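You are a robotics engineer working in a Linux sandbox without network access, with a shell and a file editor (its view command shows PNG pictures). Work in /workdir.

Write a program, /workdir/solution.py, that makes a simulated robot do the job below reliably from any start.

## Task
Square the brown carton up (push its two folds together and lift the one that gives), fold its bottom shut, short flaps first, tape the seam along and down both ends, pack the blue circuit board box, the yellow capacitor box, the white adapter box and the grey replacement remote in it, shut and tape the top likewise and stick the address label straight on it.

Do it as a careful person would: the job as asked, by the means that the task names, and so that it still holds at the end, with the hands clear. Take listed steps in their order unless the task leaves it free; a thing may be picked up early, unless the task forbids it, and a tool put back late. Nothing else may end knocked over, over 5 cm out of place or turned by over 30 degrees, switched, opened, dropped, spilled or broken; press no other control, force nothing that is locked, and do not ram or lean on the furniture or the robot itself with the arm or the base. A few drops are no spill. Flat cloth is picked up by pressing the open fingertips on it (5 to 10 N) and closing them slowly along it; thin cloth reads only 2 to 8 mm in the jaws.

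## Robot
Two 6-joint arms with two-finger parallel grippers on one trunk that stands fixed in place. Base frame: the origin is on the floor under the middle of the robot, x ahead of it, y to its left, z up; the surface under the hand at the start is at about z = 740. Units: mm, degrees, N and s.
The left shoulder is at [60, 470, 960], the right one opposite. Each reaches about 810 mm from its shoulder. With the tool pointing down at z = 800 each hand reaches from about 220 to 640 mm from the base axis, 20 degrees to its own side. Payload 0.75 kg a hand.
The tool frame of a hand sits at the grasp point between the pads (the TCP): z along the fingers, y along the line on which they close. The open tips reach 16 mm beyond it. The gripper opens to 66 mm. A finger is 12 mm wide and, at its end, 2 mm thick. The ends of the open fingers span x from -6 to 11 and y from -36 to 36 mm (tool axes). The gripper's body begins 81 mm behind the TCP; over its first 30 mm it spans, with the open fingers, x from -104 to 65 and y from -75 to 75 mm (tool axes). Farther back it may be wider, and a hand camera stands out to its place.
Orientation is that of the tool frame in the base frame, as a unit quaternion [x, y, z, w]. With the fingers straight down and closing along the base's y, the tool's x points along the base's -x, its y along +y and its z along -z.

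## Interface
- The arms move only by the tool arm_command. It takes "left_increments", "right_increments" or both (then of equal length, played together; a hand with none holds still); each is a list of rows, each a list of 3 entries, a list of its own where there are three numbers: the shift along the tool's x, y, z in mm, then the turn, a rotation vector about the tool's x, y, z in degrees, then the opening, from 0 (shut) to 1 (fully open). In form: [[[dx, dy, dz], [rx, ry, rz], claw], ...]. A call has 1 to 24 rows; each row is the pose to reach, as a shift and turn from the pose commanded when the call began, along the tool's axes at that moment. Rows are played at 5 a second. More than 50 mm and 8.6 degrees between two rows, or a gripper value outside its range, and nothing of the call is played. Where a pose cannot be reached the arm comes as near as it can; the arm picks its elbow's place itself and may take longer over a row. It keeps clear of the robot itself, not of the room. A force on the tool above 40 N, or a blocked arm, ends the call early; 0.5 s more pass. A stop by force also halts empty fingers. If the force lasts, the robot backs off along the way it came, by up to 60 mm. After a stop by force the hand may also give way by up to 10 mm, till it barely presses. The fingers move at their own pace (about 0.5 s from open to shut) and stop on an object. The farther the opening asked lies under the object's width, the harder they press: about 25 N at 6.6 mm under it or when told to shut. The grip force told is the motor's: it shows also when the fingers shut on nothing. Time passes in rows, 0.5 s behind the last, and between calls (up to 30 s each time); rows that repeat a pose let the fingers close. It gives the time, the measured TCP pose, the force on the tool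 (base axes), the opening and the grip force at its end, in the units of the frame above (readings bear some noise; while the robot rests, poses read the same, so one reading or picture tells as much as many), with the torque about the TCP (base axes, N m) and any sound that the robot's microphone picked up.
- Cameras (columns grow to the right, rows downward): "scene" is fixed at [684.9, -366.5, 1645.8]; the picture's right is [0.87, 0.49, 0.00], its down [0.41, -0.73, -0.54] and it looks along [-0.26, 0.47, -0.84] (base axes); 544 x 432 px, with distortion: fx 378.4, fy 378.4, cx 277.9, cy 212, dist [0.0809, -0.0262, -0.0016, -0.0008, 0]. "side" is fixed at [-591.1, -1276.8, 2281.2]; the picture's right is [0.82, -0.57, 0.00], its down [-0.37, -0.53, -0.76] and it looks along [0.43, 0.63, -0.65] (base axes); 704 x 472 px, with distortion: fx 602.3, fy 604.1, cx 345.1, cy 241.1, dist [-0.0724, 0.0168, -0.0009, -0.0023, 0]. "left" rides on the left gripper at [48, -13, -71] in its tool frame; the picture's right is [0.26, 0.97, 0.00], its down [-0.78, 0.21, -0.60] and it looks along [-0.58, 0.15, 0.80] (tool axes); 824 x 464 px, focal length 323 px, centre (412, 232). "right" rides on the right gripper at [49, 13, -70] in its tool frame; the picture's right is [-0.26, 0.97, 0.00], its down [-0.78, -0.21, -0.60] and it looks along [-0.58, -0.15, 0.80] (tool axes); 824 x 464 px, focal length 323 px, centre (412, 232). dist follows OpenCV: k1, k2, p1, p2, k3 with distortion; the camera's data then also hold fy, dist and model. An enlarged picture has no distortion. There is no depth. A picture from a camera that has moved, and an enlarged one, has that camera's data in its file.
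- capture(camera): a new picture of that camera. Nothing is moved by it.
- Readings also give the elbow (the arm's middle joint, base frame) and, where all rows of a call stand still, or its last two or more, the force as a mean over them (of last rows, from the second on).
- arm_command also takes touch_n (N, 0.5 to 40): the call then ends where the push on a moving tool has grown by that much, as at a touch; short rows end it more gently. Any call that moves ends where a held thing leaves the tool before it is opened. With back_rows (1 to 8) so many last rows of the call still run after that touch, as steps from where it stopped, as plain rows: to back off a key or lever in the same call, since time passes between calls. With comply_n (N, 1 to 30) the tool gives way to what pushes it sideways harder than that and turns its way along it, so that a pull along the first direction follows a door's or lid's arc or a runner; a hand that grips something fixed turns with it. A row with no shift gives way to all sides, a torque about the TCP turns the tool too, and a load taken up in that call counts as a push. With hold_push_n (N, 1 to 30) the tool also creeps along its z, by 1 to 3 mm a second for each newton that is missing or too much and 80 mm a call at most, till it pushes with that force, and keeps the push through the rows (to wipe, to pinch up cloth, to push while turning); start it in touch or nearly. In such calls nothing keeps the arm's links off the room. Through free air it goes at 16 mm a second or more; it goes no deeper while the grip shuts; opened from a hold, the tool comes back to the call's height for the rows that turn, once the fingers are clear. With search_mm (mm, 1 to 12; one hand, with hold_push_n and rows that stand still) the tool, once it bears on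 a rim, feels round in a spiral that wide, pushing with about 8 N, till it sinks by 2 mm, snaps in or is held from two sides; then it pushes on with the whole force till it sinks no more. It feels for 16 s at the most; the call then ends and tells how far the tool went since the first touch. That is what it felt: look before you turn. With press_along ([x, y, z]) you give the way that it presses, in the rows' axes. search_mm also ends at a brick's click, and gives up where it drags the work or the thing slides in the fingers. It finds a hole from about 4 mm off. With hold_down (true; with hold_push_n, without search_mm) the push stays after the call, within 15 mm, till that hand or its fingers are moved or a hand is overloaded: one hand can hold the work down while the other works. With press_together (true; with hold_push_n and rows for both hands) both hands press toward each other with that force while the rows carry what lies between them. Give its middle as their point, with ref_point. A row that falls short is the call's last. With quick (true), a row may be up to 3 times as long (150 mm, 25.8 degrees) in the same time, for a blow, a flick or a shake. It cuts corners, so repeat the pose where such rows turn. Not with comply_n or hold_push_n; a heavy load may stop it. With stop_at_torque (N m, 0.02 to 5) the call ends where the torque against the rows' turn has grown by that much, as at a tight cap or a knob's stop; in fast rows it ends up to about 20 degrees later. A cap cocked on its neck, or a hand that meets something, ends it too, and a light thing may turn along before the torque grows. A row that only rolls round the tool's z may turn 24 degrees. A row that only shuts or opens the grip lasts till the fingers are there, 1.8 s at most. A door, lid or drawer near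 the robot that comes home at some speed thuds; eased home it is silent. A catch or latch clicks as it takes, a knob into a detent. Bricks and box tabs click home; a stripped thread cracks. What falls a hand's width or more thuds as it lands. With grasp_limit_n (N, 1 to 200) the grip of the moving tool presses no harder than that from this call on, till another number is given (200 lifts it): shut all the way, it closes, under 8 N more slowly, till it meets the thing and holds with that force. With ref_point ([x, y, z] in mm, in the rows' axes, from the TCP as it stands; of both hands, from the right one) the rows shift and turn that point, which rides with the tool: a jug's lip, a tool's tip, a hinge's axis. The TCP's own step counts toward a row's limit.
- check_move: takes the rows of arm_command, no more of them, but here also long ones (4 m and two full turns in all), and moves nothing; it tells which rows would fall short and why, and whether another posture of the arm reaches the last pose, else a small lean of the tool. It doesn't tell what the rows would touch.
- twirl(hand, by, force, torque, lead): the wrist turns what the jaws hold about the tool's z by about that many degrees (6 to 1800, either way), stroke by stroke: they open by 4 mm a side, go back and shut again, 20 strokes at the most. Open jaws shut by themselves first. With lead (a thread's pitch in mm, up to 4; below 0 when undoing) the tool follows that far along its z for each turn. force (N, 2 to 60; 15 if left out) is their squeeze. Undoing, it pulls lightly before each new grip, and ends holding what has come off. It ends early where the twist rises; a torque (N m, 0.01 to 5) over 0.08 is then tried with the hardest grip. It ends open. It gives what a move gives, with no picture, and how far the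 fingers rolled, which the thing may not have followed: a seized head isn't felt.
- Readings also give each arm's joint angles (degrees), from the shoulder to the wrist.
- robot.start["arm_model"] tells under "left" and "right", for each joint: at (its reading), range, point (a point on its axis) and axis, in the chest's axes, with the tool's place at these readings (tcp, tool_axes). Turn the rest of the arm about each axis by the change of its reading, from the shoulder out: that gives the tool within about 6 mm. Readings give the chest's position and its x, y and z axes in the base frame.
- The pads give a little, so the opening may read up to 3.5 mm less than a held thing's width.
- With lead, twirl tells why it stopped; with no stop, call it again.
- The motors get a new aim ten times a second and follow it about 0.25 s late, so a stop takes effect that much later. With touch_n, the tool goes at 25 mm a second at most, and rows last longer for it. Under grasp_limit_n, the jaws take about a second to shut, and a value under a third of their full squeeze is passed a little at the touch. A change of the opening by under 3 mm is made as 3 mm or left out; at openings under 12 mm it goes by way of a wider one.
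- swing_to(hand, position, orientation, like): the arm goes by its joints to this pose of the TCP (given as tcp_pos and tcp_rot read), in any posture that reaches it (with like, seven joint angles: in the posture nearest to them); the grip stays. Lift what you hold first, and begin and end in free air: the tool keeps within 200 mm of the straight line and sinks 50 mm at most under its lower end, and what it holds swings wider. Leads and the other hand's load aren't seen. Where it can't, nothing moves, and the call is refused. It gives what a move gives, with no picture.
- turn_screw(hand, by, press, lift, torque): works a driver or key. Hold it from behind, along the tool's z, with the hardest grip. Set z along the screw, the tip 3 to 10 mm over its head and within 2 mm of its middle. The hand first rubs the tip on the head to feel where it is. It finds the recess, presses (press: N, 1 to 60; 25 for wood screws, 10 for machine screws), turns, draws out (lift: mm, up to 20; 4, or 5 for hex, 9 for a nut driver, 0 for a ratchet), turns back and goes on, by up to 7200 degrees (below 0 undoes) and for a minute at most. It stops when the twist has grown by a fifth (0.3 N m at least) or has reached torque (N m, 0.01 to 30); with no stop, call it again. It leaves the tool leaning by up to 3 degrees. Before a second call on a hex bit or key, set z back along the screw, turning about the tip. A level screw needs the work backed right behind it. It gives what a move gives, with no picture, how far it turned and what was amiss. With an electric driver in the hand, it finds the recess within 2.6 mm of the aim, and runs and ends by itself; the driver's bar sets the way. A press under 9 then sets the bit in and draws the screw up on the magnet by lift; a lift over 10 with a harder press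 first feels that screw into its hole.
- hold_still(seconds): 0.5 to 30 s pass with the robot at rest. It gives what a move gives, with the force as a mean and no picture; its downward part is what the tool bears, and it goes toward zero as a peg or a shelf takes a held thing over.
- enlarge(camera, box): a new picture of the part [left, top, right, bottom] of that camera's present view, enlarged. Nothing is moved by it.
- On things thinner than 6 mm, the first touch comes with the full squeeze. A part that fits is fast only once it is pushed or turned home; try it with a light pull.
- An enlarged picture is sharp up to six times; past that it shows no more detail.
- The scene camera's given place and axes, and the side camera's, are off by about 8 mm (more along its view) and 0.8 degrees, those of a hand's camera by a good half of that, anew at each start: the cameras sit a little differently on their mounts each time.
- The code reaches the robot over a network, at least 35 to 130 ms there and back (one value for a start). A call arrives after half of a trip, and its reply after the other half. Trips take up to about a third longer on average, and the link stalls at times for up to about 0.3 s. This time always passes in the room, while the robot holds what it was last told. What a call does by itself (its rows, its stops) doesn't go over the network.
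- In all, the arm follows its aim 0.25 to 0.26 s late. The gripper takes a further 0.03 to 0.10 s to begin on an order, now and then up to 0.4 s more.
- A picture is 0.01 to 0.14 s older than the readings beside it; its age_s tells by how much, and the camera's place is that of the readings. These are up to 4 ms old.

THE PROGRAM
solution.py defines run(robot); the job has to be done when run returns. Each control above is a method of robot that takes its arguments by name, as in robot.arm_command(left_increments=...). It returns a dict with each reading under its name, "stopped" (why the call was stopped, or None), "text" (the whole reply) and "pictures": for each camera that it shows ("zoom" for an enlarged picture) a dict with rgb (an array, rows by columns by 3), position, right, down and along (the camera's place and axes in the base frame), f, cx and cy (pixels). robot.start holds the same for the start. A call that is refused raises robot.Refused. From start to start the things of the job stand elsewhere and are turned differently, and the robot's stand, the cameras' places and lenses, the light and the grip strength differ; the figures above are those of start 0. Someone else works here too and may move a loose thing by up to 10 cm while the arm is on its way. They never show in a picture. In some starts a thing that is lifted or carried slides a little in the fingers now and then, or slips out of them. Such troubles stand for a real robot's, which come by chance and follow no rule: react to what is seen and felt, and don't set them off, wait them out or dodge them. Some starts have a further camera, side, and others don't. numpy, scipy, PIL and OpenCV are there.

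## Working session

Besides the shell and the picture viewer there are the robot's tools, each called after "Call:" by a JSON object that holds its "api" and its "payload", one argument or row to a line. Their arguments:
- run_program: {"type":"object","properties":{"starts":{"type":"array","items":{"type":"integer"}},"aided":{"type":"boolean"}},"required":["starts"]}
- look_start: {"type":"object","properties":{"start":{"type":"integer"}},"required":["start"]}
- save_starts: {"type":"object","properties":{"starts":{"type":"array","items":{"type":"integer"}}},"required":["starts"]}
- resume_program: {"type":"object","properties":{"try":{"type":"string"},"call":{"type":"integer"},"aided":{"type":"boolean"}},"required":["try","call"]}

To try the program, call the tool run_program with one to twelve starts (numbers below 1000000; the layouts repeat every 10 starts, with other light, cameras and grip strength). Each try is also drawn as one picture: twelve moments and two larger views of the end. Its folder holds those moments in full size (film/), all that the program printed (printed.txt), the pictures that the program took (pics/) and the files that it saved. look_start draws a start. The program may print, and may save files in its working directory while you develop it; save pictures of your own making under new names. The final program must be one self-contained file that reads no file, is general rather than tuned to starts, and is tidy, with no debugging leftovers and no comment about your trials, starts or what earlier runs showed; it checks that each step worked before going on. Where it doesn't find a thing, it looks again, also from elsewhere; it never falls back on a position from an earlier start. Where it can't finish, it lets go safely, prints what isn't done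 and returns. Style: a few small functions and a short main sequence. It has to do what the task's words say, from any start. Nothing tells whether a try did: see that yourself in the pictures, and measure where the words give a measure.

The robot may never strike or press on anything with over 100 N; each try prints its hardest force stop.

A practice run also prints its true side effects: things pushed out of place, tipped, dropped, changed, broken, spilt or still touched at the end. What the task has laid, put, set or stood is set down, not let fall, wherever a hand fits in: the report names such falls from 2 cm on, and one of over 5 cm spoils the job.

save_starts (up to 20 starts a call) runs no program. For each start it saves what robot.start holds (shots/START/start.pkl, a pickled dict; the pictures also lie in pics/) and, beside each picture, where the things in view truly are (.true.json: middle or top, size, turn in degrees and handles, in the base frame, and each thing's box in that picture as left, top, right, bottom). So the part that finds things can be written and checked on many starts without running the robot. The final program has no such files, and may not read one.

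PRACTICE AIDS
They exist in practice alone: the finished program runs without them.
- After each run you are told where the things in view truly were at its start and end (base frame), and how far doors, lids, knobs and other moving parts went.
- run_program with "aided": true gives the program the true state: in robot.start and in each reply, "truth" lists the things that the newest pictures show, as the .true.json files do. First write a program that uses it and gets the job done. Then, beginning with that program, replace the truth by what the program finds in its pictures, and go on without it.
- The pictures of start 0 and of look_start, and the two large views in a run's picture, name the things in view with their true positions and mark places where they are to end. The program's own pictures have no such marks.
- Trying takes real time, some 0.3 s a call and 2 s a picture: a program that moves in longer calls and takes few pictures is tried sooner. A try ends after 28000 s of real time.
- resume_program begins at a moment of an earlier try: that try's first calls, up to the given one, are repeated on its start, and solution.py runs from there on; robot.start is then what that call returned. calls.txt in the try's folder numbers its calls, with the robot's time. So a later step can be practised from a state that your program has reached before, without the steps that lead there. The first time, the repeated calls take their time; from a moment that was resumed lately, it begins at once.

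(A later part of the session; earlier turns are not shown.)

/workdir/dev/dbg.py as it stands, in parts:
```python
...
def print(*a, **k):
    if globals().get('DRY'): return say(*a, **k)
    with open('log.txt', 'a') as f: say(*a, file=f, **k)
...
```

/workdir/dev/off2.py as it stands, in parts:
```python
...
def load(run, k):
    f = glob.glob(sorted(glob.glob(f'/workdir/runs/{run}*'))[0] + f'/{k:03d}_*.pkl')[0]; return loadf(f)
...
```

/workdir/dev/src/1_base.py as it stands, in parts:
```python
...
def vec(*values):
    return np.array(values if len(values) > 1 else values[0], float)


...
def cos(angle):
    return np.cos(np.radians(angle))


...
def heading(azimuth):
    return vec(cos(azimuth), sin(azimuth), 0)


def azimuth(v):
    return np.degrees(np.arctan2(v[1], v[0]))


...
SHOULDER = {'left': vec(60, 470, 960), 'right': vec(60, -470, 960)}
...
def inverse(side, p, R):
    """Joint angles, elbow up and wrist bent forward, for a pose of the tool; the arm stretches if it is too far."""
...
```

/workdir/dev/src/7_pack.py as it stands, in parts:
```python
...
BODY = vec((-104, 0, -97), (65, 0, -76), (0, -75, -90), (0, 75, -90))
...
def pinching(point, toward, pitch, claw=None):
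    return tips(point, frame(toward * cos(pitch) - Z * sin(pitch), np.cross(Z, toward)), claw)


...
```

```bash
cd /workdir/dev; cat src/6_tape.py src/7_pack.py src/8_main.py; cat dbg.py mk2.py x2.py
```

```text
# ---------------------------------------------------------------- taping

def roller(bot, box, x, z, lean, forth=0, down=0, aside=0):
    """The way that has the gun's roller at a place by the seam, pushing there."""
    G, push = box.axes @ np.column_stack([-Z, X, -Y]) @ turn(Z * lean), box.axes @ (forth, 0, -down)
    moment = np.cross(bot.grip[0], push @ G) - np.cross((85, 17, 0), GUN_WEIGHT * Z @ G)
    rocked = turn(-Z * np.clip(0.5 + ROCKING * moment[2], -7, 7)) @ bot.grip[1]
    return gun_way((bot.grip[0], rocked), box.at(x, aside, z + 6), G, push)


def lay_tape(bot, box):
    """Roll the tape up the far end, along the seam and down the near end, and cut it."""
    def roll(*stations):
        bot.go('right', *[roller(bot, box, *station) for station in stations], step=4, swing=2.5)

    bot.go('right', roller(bot, box, 140, 40, 14, aside=-80), roller(bot, box, 145, -20, 14), step=20)
    feel_gun(bot)
    bot.go('right', roller(bot, box, 140, -52, 12), step=10)
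    bot.settle('right')
    probe('near')
    roll((124, -52, 12), (124, -52, 12, -6), (124, -25, 13, -6, -3), (124, -2, 22, -6, -3))
    probe('far')
    roll((121, 15, 22, -3, -3), (110, 17, 22, -1), (108, 12, 22, 0, 9), (42, 12, 22, -1, 9.5))
    probe('along')
    feel_gun(bot)
    bot.shift('left', Z * 30, Z * 70 + box.y * 120)
    roll((-25, 12, 27, -1, 9.5))
    bot.go('left', box.poke(30, 78, 38, -65, 45), box.poke(30, 48, 23, -65, 45))
    bot.go('left', box.poke(30, 48, 8, -65, 45, push=-Z * 15), step=5)
    roll((-102, 12, 45, -1, 8), (-108, 15, 50, -1, 2), (-135, 14, 55))
    feel_gun(bot)
    roll((-135, -16, 55))
    bot.settle('right')
    probe('edge')
    roll((-123, -17, 55))
    probe('touch')
    roll((-123, -18, 55, 6))
    probe('press')
    roll((-123, -46, 55, 6))
    probe('down')
    roll((-130, -48, 40, 3), (-134, -50, 16, 3))
    probe('cut')
    roll((-148, -45, 14))
    bot.go('right', roller(bot, box, -200, -10, 35, aside=-170))
    bot.shift('left', Z * 50)


def shows_tape(view, box, start, direction, length):
    """Whether the face of the carton is redder in its middle than at both sides, nearly all along a stretch."""
    red = view.sample(view.colours(), grid(start - box.y * 60, box.y, direction * 2, 121, length // 2))[..., 1]
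    note('tape', np.percentile(red[:, 48:73].mean(1) - np.c_[red[:, :18], red[:, -18:]].mean(1), (0, 15, 50, 100)) * 100)
    seen('tape', (0,), 0, [view], {0: [grid(start - box.y * 60, box.y * 120, direction * length, 2, 2).reshape(-1, 3)]})
    return np.mean(red[:, 48:73].mean(1) - np.c_[red[:, :18], red[:, -18:]].mean(1) > 0.025) > 0.85


def is_taped(bot):
    """Look at the seam from above, and at each end from beside it."""
    box = see_box(bot, SHUT)
    found = [shows_tape(bot.look('scene', box.at(0, 0, 0), 140), box, box.at(-100, 0, 4), box.x, 200)]
    for side, end in zip(SHOULDER, (-1, 1)):
        wall = box.at(112 * end, 0, -14)
        bot.travel(side, watching(box.at(180 * end, -90 * end, 45), wall))
        found.append(shows_tape(bot.look(side, wall, 90), box, wall, -Z, 32))
    rest(bot)
    return all(found)


def shut_and_tape(bot):
    """The left fingers hold both long flaps down, astride the seam, while the right hand works the gun."""
    clear_gun_away(bot)
    box = fold_flaps(bot)
    bot.travel('left', box.poke(-75, 0, 100, 0, 40, 0.7), box.rim + 115)
    bot.settle('left')
    bot.go('left', box.poke(-75, 0, 60, 0, 40, 0.7), box.poke(-75, 0, 13, 0, 40, 0.7, -Z * 20), step=6)
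    probe('straddle')
    fetch_gun(bot)
    lay_tape(bot, box)
    park_gun(bot)
    if not is_taped(bot):
        raise Trouble('the tape is not seen all along the seam and down both ends')


# ---------------------------------------------------------------- packing

BENCH = {'left': [(450, 470), (560, 470), (340, 470), (450, 300), (450, 130)],
         'right': [(470, -290), (560, -290), (360, -290), (450, -150)]}
WALL = 615
FINGERS = lattice((-12, 0, 14), (-58, 58), [-40])    # their outer faces, where they pass the feeder's top
BODY = vec((-104, 0, -97), (65, 0, -76), (0, -75, -90), (0, 75, -90))


def see_thing(bot, thing, p, radius):
    """Look for a thing about a place; the label and its feeder are not to be taken for a box."""
    view, feeder = bot.look(thing.side, p, 80 + radius), None
    if thing in (BLUE_BOX, YELLOW_BOX, WHITE_BOX) or len(thing.marks) == 1:
        feeder = bot.feeder[0] + np.vstack([lattice((-62, 0), (-43, 43), [0]), lattice((-33, 85), (-58, 58), [0])]) @ bot.feeder[1].T
    return find(view, thing, p, radius, feeder) if view else (p, 0, 0)


def sightings(bot, *things):
    """Look over the bench from one place after another, and yield what seems to lie where, and how it is turned."""
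    side = things[0].side
    for kinds, spot in itertools.product((things[:1], things), BENCH[side]):
        bot.travel(side, watching(vec(spot[0] - 130, spot[1] * 0.9, 1030), vec(*spot, things[0].top)))
        for thing in kinds:
            p, angle, likeness = see_thing(bot, thing, vec(*spot, thing.top), 200)
            if likeness > 0.4:
                yield thing, p, angle
    raise Missing(f'the {things[0].name} is nowhere to be had')


def tumbled(thing):
    """A thing as it may lie after a fall: on its back or on its side, with no print on top."""
    length, width, colour = thing.marks[0][2:]
    return thing._replace(marks=thing.marks[:1]), thing._replace(top=TABLE + width, marks=[(0, 0, length, thing.top - TABLE, colour)])


def see_feeder(bot):
    for _, p, _ in sightings(bot, LABEL):
        bot.travel('left', watching(p + (-130, -20, 170), p), 960)
        p, angle, likeness = see_thing(bot, LABEL, p, 60)
        if likeness > 0.6:
            bot.feeder = vec(*p[:2], (2 * p[2] + LABEL.top) / 3), frame(Z, heading(angle) * np.sign(cos(angle)))
            return bot.feeder


def bite(thing):
    return min(15, thing.top - TABLE - 6)


def clearance(bot, way):
    """How far the open fingers stay from the label and its feeder, and the hand's body from the wall at the bench's end."""
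    fingers, body = (way.p + part @ way.R.T for part in (FINGERS, BODY))
    spots = (fingers - bot.feeder[0]) @ bot.feeder[1][:, :2]
    gaps = [(abs(spots - middle) - half).max(1).min() for middle, half in (((0, 0), (57, 38)), ((26, 0), (59, 60)))]
    return min(*gaps, WALL - body[:, 1].max())


def grasping(bot, thing, p, angle):
    """The jaws across a thing, leaning no more than it takes to keep clear; the hand's bulk is away from the wall."""
    along = heading(angle) * -np.sign(cos(angle + 60 * (thing.side == 'left')))
    ways = [tips(vec(p[0], p[1], thing.top - bite(thing)), frame(-Z, along) @ turn(X * lean), 1) for lean in (0, -6, 6, -12, 12, -18, 18)]
    return max(ways, key=lambda way: min(clearance(bot, way), 6))


def holds(bot, thing):
    return abs(bot.width(thing.side) - thing.marks[0][3] + 1) < 5


def pick(bot, wanted):
    """Come down on a thing in stages, looking anew at each, and lift it; returns it as it lay."""
    side = wanted.side
    for thing, p, angle in sightings(bot, wanted, *tumbled(wanted)):
        way = grasping(bot, thing, p, angle)
        for height in (150, 70, 70, 70):
            if clearance(bot, way) < -15:
                break
            bot.travel(side, Way(backed(way, height).p + way.R[:, 0] * (20 + height / 8), way.R, 1), 850)
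            before, (p, angle, likeness) = p, see_thing(bot, thing, vec(*p[:2], thing.top), 110)
            if likeness < 0.5:
                break
            way = grasping(bot, thing, p, angle)
            if height < 100 and norm(p[:2] - before[:2]) < 12:
                bot.travel(side, backed(way, 70), 0)
                bot.settle(side)
                bot.go(side, way, step=10)
                bot.grasp(side)
                probe('grasp', thing.name[:4])
                taken = holds(bot, thing)
                bot.arm[side].source = way if taken else None
                bot.grasp(side, 0 if taken else 1)
                bot.go(side, backed(way, 80)._replace(claw=None), step=12)
                if taken:
                    return thing
                break


def lower(bot, side, way, above):
    """Lower what is held until it stands or is at the way; tells how far above the way it has stopped."""
    for height in (*range(above, 0, -15), -2):
        bot.go(side, lifted(way, height)._replace(claw=0), step=5)
        if bot.pose(side)[0][2] > way.p[2] + height + 7:
            break
    probe('down', 'box', 'remote')
    return bot.pose(side)[0][2] - way.p[2]


def let_go(bot, side):
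    arm = bot.arm[side]
    bot.grasp(side, min(1, (bot.width(side) + 8) / JAWS))
    arm.source = None
    bot.shift(side, -arm.R[:, 2] * 20, -arm.R[:, 2] * 20 + Z * 50, step=12)


def lies_in(bot, box, thing):
    """Look into the carton for a thing, either way up, on the bottom or on what is packed already."""
    bot.travel(thing.side, watching(box.at(-50, 0, 170), box.at(0, 0, -60)))
    return any(see_thing(bot, kind, vec(*box.place[:2], kind.top + floor), 80)[2] > 0.55
               for kind in (thing, *tumbled(thing)) for floor in (8, 38))


def pack(bot, thing, x, floor, lean):
    """Set a thing down in the carton, crosswise from the left hand or lengthwise from the right.

    The hand leans by the given turn, so that its outer finger clears the wall.
    """
    box = put_box(bot, PACK_PLACE, SPLAYED)
    try:
        thing = pick(bot, thing)
    except Missing:
        if lies_in(bot, box, thing):
            return
        raise
    side, tilt = thing.side, norm(lean)
    R = box.axes @ turn(lean) @ frame(-Z, Y if side == 'left' else -X)
    hand, axes = bot.pose(side)
    p, _, likeness = see_thing(bot, thing, hand + axes[:, 2] * (TIP - bite(thing)), 25)
    slid = np.clip((p - hand) @ axes[:, 0], -20, 20) * (likeness > 0.55)
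    height = floor + (thing.top - TABLE - bite(thing)) * cos(tilt) + thing.marks[0][3] / 2 * sin(tilt)
    way = tips(box.at(x, -10 * (side == 'right'), height + TABLE - UPRIGHT) - R[:, 0] * slid, R)
    bot.travel(side, lifted(way, 116 - floor), 960)
    bot.settle(side)
    if not holds(bot, thing):
        raise Trouble(f'the {thing.name} has left the hand')
    if lower(bot, side, way, 105 - floor) > 38:
        raise Trouble(f'the {thing.name} has caught on its way into the carton')
    let_go(bot, side)
    rest(bot)


# ---------------------------------------------------------------- label

STUCK_LABEL = LABEL._replace(top=UPRIGHT + 6, marks=[(0, 0, 120, 82, (0, 0.3, 0.4))] + LABEL.marks)
LABEL_ASIDE = -32


def pinching(point, toward, pitch, claw=None):
    return tips(point, frame(toward * cos(pitch) - Z * sin(pitch), np.cross(Z, toward)), claw)


def take_label(bot):
    """Pinch the end that stands out from the feeder and draw the label off; tells how far the hand is turned against it.

    The hand never points straight away from its shoulder, for there its wrist cannot follow.
    """
    p, axes = see_feeder(bot)
    along, end = axes[:, 0], p - axes[:, 0] * 57
    off = azimuth(along) - azimuth(end - SHOULDER['left'])
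    askew = np.copysign(max(0, 12 - abs(off)), off)
    toward = heading(azimuth(along) + askew)
    bot.travel('left', pinching(end - along * 25 + Z * 5, toward, 12, 0.5), 880)
    bot.settle('left')
    bot.go('left', pinching(end + along * 17, toward, 12), step=6)
    bot.grasp('left')
    probe('pinch', 'label')
    bot.go('left', pinching(end + along * 10 + Z * 6, toward, 12), pinching(end - along * 20 + Z * 15, toward, 12), step=3)
    bot.go('left', pinching(end - along * 100 + Z * 50, toward, 12), pinching(end - along * 100 + Z * 150, toward, 15), step=10)
    probe('off', 'label')
    return askew


def stick_label(bot):
    """Lay the label lengthwise on one flap, hold it down with the right hand while the left lets go, and press it on."""
    for _ in tries('the label does not get onto the carton'):
        box = put_box(bot, LABEL_PLACE, SHUT)
        toward = heading(box.place[2] + take_label(bot))
        ways = [pinching(box.at(-38, LABEL_ASIDE, 6 + z), toward, pitch) for z, pitch in ((110, 20), (50, 17), (30, 20), (15, 25), (6, 30))]
        bot.travel('left', ways[0], 960)
        bot.settle('left')
        bot.go('left', *ways[1:], step=6)
        probe('laid', 'label')
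        bot.travel('right', box.poke(15, LABEL_ASIDE, 45, 70, 55), 960)
        bot.settle('right')
        bot.go('right', box.poke(15, LABEL_ASIDE, 8, 70, 55, push=-Z * 9), step=5)
        bot.grasp('left', 0.2)
        bot.shift('left', Z * 3 - box.x * 35, step=4)
        probe('out', 'label')
        bot.shift('left', Z * 80 - box.x * 40)
        bot.shift('right', Z * 40)
        rest(bot, 'right')
        bot.travel('left', box.poke(48, LABEL_ASIDE, 40, 0, 25, 0.7), 930)
        bot.settle('left')
        for x in range(48, -49, -24):
            above = box.poke(x, LABEL_ASIDE, 20, 0, 25, 0.7)
            bot.go('left', above, box.poke(x, LABEL_ASIDE, 8, 0, 25, 0.7, -Z * 10), Way(), Way(), above, step=8)
        bot.travel('left', watching(box.at(-110, 40, 190), box.at(0, LABEL_ASIDE, 0)))
        p, angle, likeness = see_thing(bot, STUCK_LABEL, box.at(0, LABEL_ASIDE, 6), 60)
        rest(bot)
        if likeness > 0.5:
            if abs(sin(angle - box.place[2])) > sin(8):
                raise Trouble('the label sits askew')
            return


# ---------------------------------------------------------------- the job

STEPS = [
    ('calibrate arms and cameras', calibrate),
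    ('clear the tape gun away', clear_gun_away),
    ('measure the height of the bench', level_bench),
    ('open the carton', open_carton),
    ('square the carton', square_carton),
    ('stand it bottom up', stand_up),
    ('shut and tape the bottom', shut_and_tape),
    ('turn the carton over', turn_over),
    ('spread the top flaps', open_top),
    ('find the label feeder', see_feeder),
    ('pack the blue box', pack, BLUE_BOX, 0, 8, 0 * Y),
    ('pack the yellow box', pack, YELLOW_BOX, 69, 8, -20 * Y),
    ('pack the white box', pack, WHITE_BOX, -69, 8, 20 * Y),
    ('pack the remote', pack, REMOTE, 0, 41, 8 * X),
    ('shut and tape the top', shut_and_tape),
    ('put the tape gun back', return_gun),
    ('stick the label on', stick_label)]


def withdraw(bot):
    """After a mishap, put back what is still held and get both hands clear."""
    for side, arm in reversed(bot.arm.items()):
        arm.restart(bot.angles(side), arm.sent)
        held = bot.width(side) > 12
        if side == 'right' and bot.grip and held:
            bot.shift(side, Z * 80, step=15)
            park_gun(bot)
        elif arm.source and held:
            bot.travel(side, backed(arm.source, 80)._replace(claw=0))
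            lower(bot, side, arm.source, 30)
            let_go(bot, side)
        else:
            if side == 'right' and bot.grip:
                bot.gun = bot.grip = None
            arm.source, arm.weight, arm.lever = None, 0, 0 * Z
            bot.grasp(side, max(arm.claw, 0.3))
            bot.shift(side, Z * 10 - arm.R[:, 2] * 30, step=10)
    rest(bot)


def recover(bot):
    """Withdraw; if that fails again and again, leave the way out to the robot."""
    for _ in range(3):
        with contextlib.suppress(Trouble, bot.robot.Refused):
            return withdraw(bot)
    for side, way in RESTING.items():
        with contextlib.suppress(Trouble, bot.robot.Refused):
            bot.swing(side, bot.arm[side].joints(way.p, way.R))


def attempt(bot, step, *details):
    """Do a step, starting it afresh after each mishap; tells whether it is done."""
    for _ in range(4):
        try:
            step(bot, *details)
            return True
        except (Trouble, bot.robot.Refused) as trouble:
            print(f'{step.__name__}: {trouble}')
            recover(bot)
    return False


def run(robot):
    bot = Bot(robot)
    for n, (_, *step) in enumerate(STEPS):
        if not attempt(bot, *step):
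            print('Not done:', ', '.join(words for words, *_ in STEPS[n:]))
            return
    print('The carton is packed, taped and labelled.')


# ================================================================ development tail
import pickle, time, json, traceback
from PIL import Image
np.set_printoptions(precision=1, suppress=True, linewidth=220)
RESUME = None
say = print
def print(*a, **k):
    if globals().get('DRY'): return say(*a, **k)
    with open('log.txt', 'a') as f: say(*a, file=f, **k)
class Tap:
    def __init__(s, robot): s.r = robot; s.start = robot.start; s.Refused = robot.Refused; s.n = 0; s.truth = {}; s.fresh = {}; s.t = robot.start['time_s']; s.take(robot.start); s.views = []
    def take(s, r):
        for t in r.get('truth') or []: s.truth[t['name']] = s.fresh[t['name']] = t
    def __getattr__(s, name):
        def call(**kw):
            r = getattr(s.r, name)(**kw); s.n += 1; s.take(r); s.t = r.get('time_s', s.t)
            if name in ('arm_command', 'swing_to', 'hold_still'):
                for l in r['text'].split('\n'):
                    if l and not l.startswith(('time_s', 'left_', 'right_', 'chest', 'elbow', 'stopped', 'left j', 'right j', 'stops so far', 'left joints', 'right joints')) and (HEAR or not l.startswith('heard: rip')): print('TXT', s.t, l[:130])
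                if r['stopped']: print('STOP', s.t, r['stopped'][:130])
            return r
        return call
HEAR = False
def withdraw(bot, _w=withdraw):
    print('WITHDRAW', TAP.t, [f.name for f in traceback.extract_tb(LAST[0])][1:] if LAST else ''); probe('mishap', 'box', 'remote', 'gun', 'label')
    try: _w(bot)
    except Exception as e: print('WITHDRAW FAILED', repr(e)); raise
LAST = []
def _init(self, msg): Exception.__init__(self, msg); print('RAISE', msg, [f.name for f in traceback.extract_stack()[:-1] if f.name not in ('run', 'attempt', 'trace_move', '<module>')][-5:])
Trouble.__init__ = _init
def note(*a): print(*[np.round(v, 2) if isinstance(v, float) else v for v in a])
def save(name, rgb): TAP.k = getattr(TAP.__class__, 'k', 0); Tap.k = Tap.__dict__.get('k', 0) + 1; Image.fromarray(rgb).save(f'{Tap.k:03d}_{name}.png')
SEEN = []
def overlay(view, shape):
    im = view.rgb.copy()
    for p in sum(shape.values(), []): cv2.polylines(im, [cv2.convexHull(np.int32(view.project(p) * 16))], True, (0, 255, 255), 1, cv2.LINE_AA, 4)
    return im
def brief(*names):
    out = []
    for n, t in TAP.fresh.items():
        if n.startswith('brown carton') and 'carton' in names:
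            if n == 'brown carton': out.insert(0, f"c{vec(t['centre']).astype(int)}y{t['yaw']:.0f}t{t['tilt']}")
            elif 'now' in t and (abs(t['now']) > 3) and not (n.endswith('wall') and any(o[0] == 'w' for o in out)): out.append(f"w{180 - t['now'] if 'back' in n else t['now']:.0f}" if n.endswith('wall') else f"{n.split()[2][0]}{n.split()[3][0]}{t['now']:.0f}")
        elif any(k in n for k in names if k != 'carton') and 'centre' in t and not n.startswith(('brown carton', 'goal')): out.append(f"{n[:6]}{vec(t['centre']).astype(int)}y{t.get('yaw')}t{t.get('tilt')}")
    return ' '.join(out)
def seen(tag, v, quality, views, shape):
    if globals().get('DRY'): return
    views = [w for w in views if w]; Tap.k = Tap.__dict__.get('k', 0) + 1
    print(f'{Tap.k} {TAP.t:.0f}s', tag, vec(v), f'q{quality:.2f}', len(views), '|', brief('carton' if tag in ('lying', 'box') else 'gun' if tag in ('gun', 'held') else re.split('[ _]', tag)[0]))
    ims = [cv2.resize(overlay(w, shape), (w.rgb.shape[1] * 432 // w.rgb.shape[0], 432)) for w in views]
    if ims: Image.fromarray(np.hstack(ims)).save(f'{Tap.k:03d}_{tag}.jpg', quality=88)
    pickle.dump((tag, v, [w.__dict__ for w in views], dict(TAP.fresh)), open(f'{Tap.k:03d}_{tag}.pkl', 'wb')); TAP.fresh = {}
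PROBE = True
def probe(tag, *names, radius=230):
    if globals().get('DRY') or not PROBE: return
    TAP.fresh = {}; Tap.k = Tap.__dict__.get('k', 0) + 1; b = BOT; busy = [h for h in SHOULDER if norm(b.arm[h].p[:2] - (430, 0)) < 300] or ['left']
    v = b.look('scene', sum(b.arm[h].p for h in busy) / len(busy) * (.5, .5, .5) + vec(215, 0, 410), radius)
    if v: Image.fromarray(v.rgb).save(f'{Tap.k:03d}_{tag}.jpg', quality=88)
    print(f'{Tap.k} {TAP.t:.0f}s', tag, *[f"{h[0]}:e{(b.pose(h)[0] - b.arm[h].p).round().astype(int)}F{vec(b.reply[h + '_force']).round().astype(int)}w{b.width(h):.0f}" for h in busy], true_gun() if b.arm['right'].weight > 0 else '', brief('carton', *names)); TAP.fresh = {}
def find(view, thing, around, radius, ignore=None, _find=find):
    p, a, q = _find(view, thing, around, radius, ignore); L, W = thing.marks[0][2:4]
    seen(thing.name + f'_r{radius}', (*p, a), q, [view], {0: [p + lattice((-L / 2, L / 2), (-W / 2, W / 2), (0,)) @ turn(Z * a).T]}); return p, a, q
def true_box():
    t = TAP.truth['brown carton']; h = (t['yaw'] + 115) % 180 - 115; c = vec(t['centre']); y = heading(h + 90)
    return c + y * 75 + Z * 57.5, turn(Z * h)
def true_gun():
    t = TAP.fresh.get('red tape gun')
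    if not t: return ''
    c = vec(t['centre']); h = vec(t['handles'][0]) - c; G0 = BOT.pose('right')[1] @ BOT.grip[1].T
    def res(v):
        G = turn(v) @ G0; x = G[:, 0]; e = heading(t['yaw'])
        return [*(G @ vec(-93.6, -17.5, 0) - h), 2 * (np.degrees(np.arccos(G[2, 2])) - t['tilt']), (x[0] * e[1] - x[1] * e[0]) * 200, 0.01 * (v @ G0[:, 0])]
    G = turn(least_squares(res, np.zeros(3)).x) @ G0; o, B = true_box(); O = (c - G @ vec(-141.5, 50.5, 0) - o) @ B; g = B.T @ G
    return f"ROLLER{O.round().astype(int)} lean{azimuth((-g[2, 0], g[0, 0])):.0f} tilt{np.degrees(np.arcsin(g[2, 2])):.0f} yaw{azimuth((-g[1, 2], g[0, 2])):.0f}"
TRACE = []
def trace_move(self, ways, _move=Bot.move, **pace):
    if not TRACE or globals().get('DRY'): return _move(self, ways, **pace)
    legs = list(zip(*ways.values()))
    for i in range(0, len(legs), TRACE[0]):
        _move(self, dict(zip(ways, zip(*legs[i:i + TRACE[0]]))), **pace); probe('t')
Bot.move = trace_move
def run(robot):
    global TAP, BOT
    TAP = Tap(robot); MARKS = []
    if RESUME and robot.start['time_s'] > 1:
        t = robot.start['time_s']; n, k0, state, truth = pickle.loads(RESUME[min(RESUME, key=lambda s: abs(s - t + 0.2) + 5 * np.abs(vec(pickle.loads(RESUME[s])[2]['reply']['right_joint angles']) - robot.start.get('right_joint angles', 0)).max() * ('right_joint angles' in robot.start))]); bot = Bot.__new__(Bot); TAP.n = n; TAP.truth = truth
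        bot.__dict__.update(state); bot.robot = TAP
        bot.arm = {h: Arm(h) for h in SHOULDER}
        for h in SHOULDER: bot.arm[h].__dict__.update(state['arm'][h])
        bot.lens = {}
        for h, d in state['lens'].items(): bot.lens[h] = View.__new__(View); bot.lens[h].__dict__.update(d); bot.lens[h].rgb = bot.lens[h].picture['rgb'] = np.zeros(d['shape'], np.uint8)
    else: bot = Bot(TAP); k0 = 0
    BOT = bot
    def mark(k):
        st = {a: v for a, v in bot.__dict__.items() if a != 'robot'}; st['arm'] = {h: a.__dict__ for h, a in bot.arm.items()}; st['reply'] = {a: v for a, v in bot.reply.items() if a not in ('pictures', 'truth', 'arm_model')}
        st['lens'] = {h: dict(f=v.f, place=v.place, axes=v.axes, shape=v.rgb.shape, picture={a: w for a, w in v.picture.items() if a != 'rgb'}) for h, v in bot.lens.items()}
        MARKS.append((k, TAP.n, pickle.dumps((TAP.n, k, st, TAP.truth)))); pickle.dump(MARKS, open('marks.pkl', 'wb'))
    try:
        for k, stage in enumerate(STAGES):
            if k >= k0:
                mark(k); print('--', k, stage[0].__name__)
                if not attempt(bot, *stage): raise Trouble('given up')
        mark(len(STAGES))
    except Trouble as e: print('TROUBLE at stage', k, TAP.t, e); say('TROUBLE at stage', k, TAP.t, e, [f.name for f in traceback.extract_tb(e.__traceback__)][1:-1])
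    except Exception: say('stage', k, traceback.format_exc()[-700:])
#!/usr/bin/env python3
"""mk2.py exp.py [run_dir_prefix:stage ...]: src/*.py + dbg.py + exp.py -> solution.py (with the states to resume from)"""
import sys, pickle, glob, py_compile, os
os.chdir('/workdir/dev')
src = ''.join(open(f).read() for f in sorted(glob.glob('src/*.py'))) + open('dbg.py').read() + open(sys.argv[1]).read() + open('fakes.py').read()
R = {}
for a in sys.argv[2:]:
    pre, stage = a.split(':')
    for d in sorted(glob.glob(f'/workdir/runs/{pre}*')):
        for k, n, state in pickle.load(open(d + '/marks.pkl', 'rb')):
            if k == int(stage):
                st = pickle.loads(state)[2]; R[round(st['reply']['time_s'], 1)] = state; print('resume', os.path.basename(d), 'call', n, 'stage', k)
src = src.replace('RESUME = None', 'RESUME = ' + repr(R))
open('../solution.py', 'w').write(src); py_compile.compile('../solution.py', doraise=True)
STAGES = [s[1:] for s in STEPS]
HEAR = False
```

Call:
{"api": "resume_program", "payload": {
  "try": "073_start35",
  "call": 233,
  "aided": true
}}

```text
start 35: the program ran to its end; ended at 677 s after 57 calls; force stops 0; side effects: so gun is still touched; picture: runs/074_start35/film.png
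truly, at the start (base frame, mm): brown carton middle [492.0, 212.0, 742.0], turned -87.0 degrees; blue circuit board box middle [491.0, 544.0, 753.0], turned 179.0 degrees; brown carton inside top [448.0, 209.0, 818.0], turned -87.0 degrees; yellow capacitor box middle [354.0, 436.0, 755.0], turned 43.0 degrees; white adapter box middle [509.0, 400.0, 757.0], turned -35.0 degrees; grey replacement remote middle [486.0, -249.0, 749.0], turned -179.0 degrees; address label middle [654.0, 465.0, 815.0], turned -111.0 degrees; brown carton back bottom flap middle [411.0, 57.0, 751.0], turned to 0.0 degrees (shut 90.0, open 0.0); brown carton right bottom flap middle [417.0, 22.0, 744.0], turned to -0.0 degrees (shut 90.0, open 0.0); brown carton front bottom flap middle [403.0, 207.0, 742.0], turned to 0.0 degrees (shut 90.0, open 0.0); brown carton back wall middle [500.0, 62.0, 751.0], turned to 178.0 degrees (shut 90.0, open 0.0); red tape gun middle [462.0, -118.0, 769.0], turned 9.0 degrees; brown carton left bottom flap middle [405.0, 242.0, 748.0], turned to 0.0 degrees (shut 90.0, open 0.0); brown carton left wall middle [490.0, 247.0, 748.0], turned to 2.0 degrees (shut 90.0, open 0.0); brown carton back top flap middle [588.0, 66.0, 751.0], turned to 0.0 degrees (shut 90.0, open 0.0); brown carton right top flap middle [586.0, 31.0, 744.0], turned to -0.0 degrees (shut 90.0, open 0.0)
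truly, at the end (base frame, mm): brown carton middle [361.0, -120.0, 866.0], turned -25.0 degrees; blue circuit board box middle [491.0, 544.0, 753.0], turned 179.0 degrees; brown carton inside top [394.0, -50.0, 911.0], turned -25.0 degrees; yellow capacitor box middle [354.0, 436.0, 755.0], turned 43.0 degrees; white adapter box middle [509.0, 400.0, 757.0], turned -35.0 degrees; grey replacement remote middle [486.0, -249.0, 749.0], turned -179.0 degrees; address label middle [654.0, 465.0, 815.0], turned -111.0 degrees; green polish jar middle [322.0, -538.0, 769.0], turned -90.0 degrees; red screen brush middle [318.0, -478.0, 785.0], turned -90.0 degrees; screen care caddy middle [502.0, -465.0, 755.0], turned -90.0 degrees; label feeder middle [678.0, 456.0, 777.0], turned -111.0 degrees
truly, parts that move: brown carton back bottom flap turns from 90 (shut) to 0 (open) degrees: 0 at the start, -2.8 to 90.4 on the way, 51 at the end; brown carton right bottom flap turns from 90 (shut) to 0 (open) degrees: -0 at the start, -0 to 152.5 on the way, 92.7 at the end; brown carton front bottom flap turns from 90 (shut) to 0 (open) degrees: 0 at the start, -1.5 to 0.7 on the way, -1.3 at the end; brown carton back wall turns from 90 (shut) to 0 (open) degrees: 178 at the start, 45 to 178 on the way, 91.5 at the end; brown carton left bottom flap turns from 90 (shut) to 0 (open) degrees: 0 at the start, -1.1 to 146.8 on the way, 89.1 at the end; brown carton left wall turns from 90 (shut) to 0 (open) degrees: 2 at the start, 2 to 135 on the way, 88.5 at the end; brown carton back top flap turns from 90 (shut) to 0 (open) degrees: 0 at the start, 0 to 6.1 on the way, 2.1 at the end; brown carton right top flap turns from 90 (shut) to 0 (open) degrees: -0 at the start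, -0 to -0 on the way, 0 at the end
```

```bash
cd /workdir/runs/074_start35; cat log.txt | cut -c1-200
```

```text
-- 6 test
1 484s box [398.8 -57.3 -24.9  89.8   1.2  -0.5   1.3  -4.9] q0.95 3 | c[ 365 -129  866]y-24t90 w88
2 508s ends l:e[-2  0  2]F[-3  5  3]w0 r:e[ 4 -3  0]F[-12  -5   1]w0  c[ 369 -131  866]y-22t90 lb141 rb149 w91
3 618s box [396.2 -55.6 -26.   89.9  85.4  82.3  -1.   -1.8] q0.96 3 | c[ 360 -126  866]y-25t90 lb94 rb95 w87
4 641s one l:e[1 0 0]F[ 3 -2 16]w0 r:e[0 3 1]F[-2 -3  1]w0  c[ 360 -124  866]y-26t90 bb90 w88 lb91 rb93
RAISE stop ['_run_module_as_main', '_run_code', 'test', 'fold_sides']
WITHDRAW 641.1 
5 641s mishap l:e[1 0 0]F[ 3 -2 16]w0 r:e[0 3 1]F[-2 -3  1]w0  c[ 360 -124  866]y-26t90 blue c[491 544 753]y179.0t0 yellow[354 436 755]y43.0t0 white [509 400 757]y-35.0t0 grey r[ 486 -249  749]y-179.0
wall 610 [329.5 608.8 945.4] [ 5.8 -1.6 -1.6]
wall 620 [329.2 618.4 945.1] [ 6.7 -1.6 -2.4]
wall 630 [329.  628.1 944.5] [ 8.1 -0.9 -1.3]
wall 640 [329.1 634.1 944.7] [  2.9 -11.1   0.7]
wall 650 [329.  635.  943.9] [-10.1 -30.2   8.2]
```

```bash
cd /workdir/dev; cat off2.py ed.py dry2.py fakes.py t8.py | cut -c1-220; ls ../shots | tr '\n' ' '
```

```text
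import glob, pickle, sys
src = ''.join(open(f).read() for f in sorted(glob.glob('/workdir/dev/src/*.py'))); exec(src)
np.set_printoptions(precision=2, suppress=True, linewidth=200)
def load(run, k):
    f = glob.glob(sorted(glob.glob(f'/workdir/runs/{run}*'))[0] + f'/{k:03d}_*.pkl')[0]; return loadf(f)
def loadf(f):
    tag, v, ws, truth = pickle.load(open(f, 'rb')); views = []
    for w in ws: x = View.__new__(View); x.__dict__.update(w); views.append(x)
    return tag, v, views, truth
def seen(*a): pass
def edit(p, *pairs):
    p = '/workdir/dev/' + p; s = open(p).read()
    for a, b in pairs:
        assert s.count(a) == 1, (p, a, s.count(a))
        s = s.replace(a, b)
    open(p, 'w').write(s)
def between(p, a, b, new):
    p = '/workdir/dev/' + p; s = open(p).read(); i = s.index(a); j = s.index(b, i) if b else len(s)
    open(p, 'w').write(s[:i] + new + s[j:])
#!/usr/bin/env python3
"""dry2.py: check reach etc. of ../solution.py on an ideal fake robot; vision is replaced by exp's FAKE hooks"""
import sys, os, pickle, json, glob, io, contextlib
os.makedirs('/tmp/dry', exist_ok=True); os.chdir('/tmp/dry')
S = {}; exec(open('/workdir/solution.py').read(), S); globals().update({k: v for k, v in S.items() if k[0] != '_'})
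n = sys.argv[1] if len(sys.argv) > 1 else '3'
class Fake:
    Refused = KeyError
    def __init__(s):
        s.start = pickle.load(open(f'/workdir/shots/{n}/start.pkl', 'rb')); T = {}
        for f in glob.glob(f'/workdir/shots/{n}/pics/*.true.json'):
            for t in json.load(open(f))['things']: T[t['name']] = t
        s.start['truth'] = list(T.values()); s.r = dict(s.start); s.k = 0; s.seen = set()
    def out(s, arms=()):
        for a in arms: s.r[a.side + '_joint angles'] = np.insert(a.q, 2, 0); s.r[a.side + '_width'] = S.get('FAKE_WIDTH', {}).get(a.side, 0) if a.claw == 0 else a.claw * 66
        s.r['stopped'] = None; s.r['text'] = ''; s.r['pictures'] = {**s.start['pictures'], 'zoom': s.start['pictures']['scene']}; return dict(s.r)
    def arm_command(s, **kw): s.k += 1; s.r['time_s'] += len(list(kw.values())[0]) * .2 + .6; return s.out(S['BOT'].arm.values())
    def capture(s, **kw): return s.out()
    enlarge = hold_still = swing_to = capture
order = Arm.order; worst = {}
def checked(self, p, R, claw, push, share):
    q = self.joints(p, R); w = p - R[:, 2] * 200 - SHOULDER[self.side]; d = norm(w); m = min((q - LOWEST)[[0, 1, 2, 3, 5]].min(), (HIGHEST - q).min())
    low = min((p + R @ vec(x, y, z))[2] for x, y, z in ((-104, 0, -97), (65, 0, -76), (0, 75, -90), (0, -75, -90)))
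    bad = max(d - 578, (14 - q[4]), 4 - m, np.abs(q - self.q).max() - 30, 735 - low)
    if bad > 0:
        st = [f for f in traceback.extract_stack() if f.filename == '<string>' and f.name not in ('move', 'plan', 'press', 'go', 'both', 'shift', 'travel', '<listcomp>', 'run', 'order', 'trace_move', 'roll')]; key = (sel
        if bad > worst.get(key, (0,))[0]: worst[key] = (bad, f'p={p.round()} reach {d:.0f} low {low:.0f} q={q.round()}')
    return order(self, p, R, claw, push, share)
Arm.order = checked; S['DRY'] = True
if 'fake' in S: S['fake']()
buf = io.StringIO()
with contextlib.redirect_stdout(buf): f = Fake(); S['run'](f)
for k, v in worst.items(): print(*k, v[1])
L = buf.getvalue(); i = max(L.find('TROUBLE'), L.find('Traceback'), L.find('File "')); print(L[i:][:900] if i >= 0 else '', 'dry done', f.k, 'calls', round(f.r['time_s']), 's')
FAKE_WIDTH = {'left': 3, 'right': 22}
def fake():
    G = globals(); lying = [(452, 243, 97, 2), (452, 243, 97, 2), (452, 243, 97, 2), (440, 130, 75, 2), (440, 130, 75, 33), (440, 130, 108, 33), (440, 35, 90, 90)]; fits = [0.5]; splays = [(0, 0, 0, 0), (80, 80, 0, 0), (
    def calibrate(bot): rest(bot)
    def see_lying(bot, *a, **k): v = lying.pop(0) if len(lying) > 1 else lying[0]; return vec(v[0], v[1], TABLE), heading(v[2]), v[3], TABLE
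    def see_gun(bot, middle, *s):
        t = TAP.truth['red tape gun']; R = turn(Z * t['yaw'])
        return PARKING if middle[0] < 190 else (vec(t['centre']) - R @ (GUN_MIDDLE * (1, 1, 0)), R)
    def feel_gun(bot): bot.grip = bot.taken[0], turn(Y * -17) @ bot.taken[1]; bot.arm['right'].lever = -bot.taken[0] @ bot.grip[1]
    def fit_box(bot, flaps, *more): return Box(bot.place, bot.rim, vec(splays.pop(0) if more else flaps), fits.pop() if fits else .95)
    def find(view, thing, around, radius, ignore=None):
        t = [t for n, t in TAP.truth.items() if thing.name.split()[0] in n and 'feeder' not in n][0]; FAKE_WIDTH[thing.side] = thing.marks[0][3]
        if radius < 30 or thing is STUCK_LABEL: return around, 0, .9
        return vec(*t['centre'][:2], thing.top), t['yaw'] + 90 * (thing is LABEL), .9
    def take(bot, *a, f=take_gun): FAKE_WIDTH['right'] = 22; f(bot, *a)
    def shows_tape(view, *a): assert view; return True
    G.update(find=find, take_gun=take, shows_tape=shows_tape)
    G.update(see_lying=see_lying, see_gun=see_gun, feel_gun=feel_gun, fit_box=fit_box); STAGES[0] = (calibrate,)
    if 'fake2' in G: fake2()
exec(open('/workdir/dev/off2.py').read())
import os, multiprocessing as mp, functools
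cv2.setNumThreads(1)
K = {t.name: t for t in (BLUE_BOX, YELLOW_BOX, WHITE_BOX, REMOTE)}
MODE = sys.argv[1]; base = View.colours
def colours(self):
    c = base(self)
    if 'd' in MODE:
        dark = np.uint8((c[..., 0] < -0.7) & (np.abs(c[..., 1:]).max(2) < 0.3))
        k = self.rgb.shape[0] // 40 | 1
        c[cv2.dilate(cv2.erode(dark, np.ones((k, k))), np.ones((k + 6, k + 6))) > 0] = 0
    if 'c' in MODE: c[..., 0] = np.maximum(c[..., 0], -0.25)
    return c
View.colours = colours
def one(f):
    tag, v, views, truth = loadf(f); name, r = tag.split('_r')
    if not views: return []
    t = [t for n, t in truth.items() if name.split()[0] in n]; th = K[name]
    lab = [loadf(g)[1] for g in sorted(glob.glob(os.path.dirname(f) + '/*label_r60.pkl'))]
    if not lab: return []
    lab = lab[0]; ax = frame(Z, heading(lab[3]) * np.sign(cos(lab[3])))
    ign = vec(lab[0], lab[1], 817) + np.vstack([lattice((-62, 0), (-43, 43), [0]), lattice((-33, 85), (-58, 58), [0])]) @ ax.T
    out = []
    for kind, thing in enumerate((th, *tumbled(th))):
        lying = t and t[0].get('tilt', 0) > 45
        around = vec(*v[:2], thing.top) if not t or norm(vec(t[0]['centre'][:2]) - v[:2]) > 150 else vec(*(vec(t[0]['centre'][:2]) + v[:2]) / 2, thing.top)
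        if kind and not (lying or not t or hash(f) % 4 == 0): continue
        p, a, q = find(views[0], thing, around, int(r), ign)
        good = bool(t) and norm(vec(t[0]['centre'][:2]) - p[:2]) < 25
        out.append((kind, bool(lying), good, q, f[14:], p.round()))
    return out
fs = sorted(f for f in glob.glob(f'/workdir/runs/07[1-3]*/*{sys.argv[2]}*_r[12][01]0.pkl'))
with mp.Pool(2) as p: R = sum(p.map(one, fs), [])
pickle.dump(R, open(f'/tmp/R_{MODE}.pkl', 'wb'))
for kind in range(3):
    for lying in (False, True):
        for good in (True, False):
            a = [r[3] for r in R if r[:3] == (kind, lying, good)]
            if a: print(MODE, 'kind', kind, 'lying' if lying else '', 'good' if good else 'FALSE', len(a), np.percentile(a, (0, 10, 50, 90, 100)))
0 1 10 11 12 13 14 15 16 17 18 19 2 3 4 5 6 7 8 9 
```

```bash
cd /workdir/dev; cat > t10.py <<'EOF'
exec(open('/workdir/dev/off2.py').read())
import json
for n in range(20):
    T = {}
    for f in glob.glob(f'/workdir/shots/{n}/pics/*.true.json'):
        for t in json.load(open(f))['things']: T[t['name']] = t
    t = T.get('address label')
    if not t: print(n, 'none'); continue
    p = vec(t['centre']); a = t['yaw'] + 90; along = heading(a) * np.sign(cos(a)); end = p - along * 57
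    az = azimuth(end - SHOULDER['left']); off = azimuth(along) - az
    askew = np.copysign(max(0, 12 - abs(off)), off); toward = heading(azimuth(along) + askew)
    w = pinching(end - along * 100 + Z * 50, toward, 12); w0 = pinching(end + along * 17, toward, 12)
    print(n, p, round(azimuth(along)), 'shoulder az', round(az), 'askew', round(askew), 'wrist y', (w0.p - w0.R[:, 2] * 200)[1].round(), (w.p - w.R[:, 2] * 200)[1].round(), 'body', (w.p + BODY @ w.R.T)[:, 1].max().round(), inverse('left', w0.p, w0.R).round())
EOF
python3 t10.py
```

```text
0 [603. 457. 815.] 5 shoulder az -2 askew 5 wrist y 417.0 407.0 body 492.0 [  10.   40.  128. -159.   67.   86.]
1 [688. 493. 815.] -33 shoulder az 5 askew 0 wrist y 630.0 694.0 body 682.0 [-21.  51.  93. 113.  60. 123.]
2 [679. 530. 815.] -3 shoulder az 6 askew -3 wrist y 553.0 559.0 body 612.0 [-13.  44. 111. 158.  55.  99.]
3 [614. 496. 815.] 17 shoulder az 1 askew 0 wrist y 423.0 388.0 body 486.0 [   9.   40.  125. -152.   65.   83.]
4 [638. 473. 815.] 32 shoulder az -3 askew 0 wrist y 340.0 278.0 body 397.0 [  20.   45.  109. -121.   63.   67.]
5 [653. 466. 815.] -21 shoulder az 2 askew 0 wrist y 556.0 598.0 body 615.0 [-14.  44. 113. 140.  59. 105.]
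6 [665. 526. 815.] -24 shoulder az 8 askew 0 wrist y 628.0 676.0 body 686.0 [-23.  47. 104. 124.  59. 115.]
7 [645. 498. 815.] 14 shoulder az 2 askew 0 wrist y 437.0 409.0 body 501.0 [   5.   42.  119. -158.   60.   83.]
8 [653. 489. 815.] -15 shoulder az 4 askew 0 wrist y 554.0 584.0 body 616.0 [-13.  43. 115. 147.  59. 102.]
9 [672. 475. 815.] 0 shoulder az 1 askew -11 wrist y 517.0 517.0 body 557.0 [ -7.  44. 113. 158.  56.  99.]
10 [603. 457. 815.] 5 shoulder az -2 askew 5 wrist y 417.0 407.0 body 492.0 [  10.   40.  128. -159.   67.   86.]
11 [688. 494. 815.] -33 shoulder az 5 askew 0 wrist y 631.0 695.0 body 683.0 [-21.  51.  93. 113.  60. 124.]
12 [679. 530. 815.] -3 shoulder az 6 askew -3 wrist y 553.0 559.0 body 612.0 [-13.  44. 111. 158.  55.  99.]
13 [614. 496. 815.] 17 shoulder az 1 askew 0 wrist y 423.0 388.0 body 486.0 [   9.   40.  125. -152.   65.   83.]
14 [638. 473. 815.] 32 shoulder az -3 askew 0 wrist y 340.0 278.0 body 397.0 [  20.   45.  109. -121.   63.   67.]
15 [654. 465. 815.] -21 shoulder az 2 askew 0 wrist y 555.0 597.0 body 614.0 [-13.  44. 113. 140.  59. 105.]
16 [664. 526. 815.] -24 shoulder az 8 askew 0 wrist y 628.0 676.0 body 686.0 [-23.  47. 104. 124.  59. 114.]
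17 [645. 498. 815.] 14 shoulder az 2 askew 0 wrist y 437.0 409.0 body 501.0 [   5.   42.  119. -158.   60.   83.]
18 [653. 489. 815.] -15 shoulder az 4 askew 0 wrist y 554.0 584.0 body 616.0 [-13.  43. 115. 147.  59. 102.]
19 [672. 475. 815.] 0 shoulder az 1 askew -11 wrist y 517.0 517.0 body 557.0 [ -7.  44. 113. 158.  56.  99.]
```

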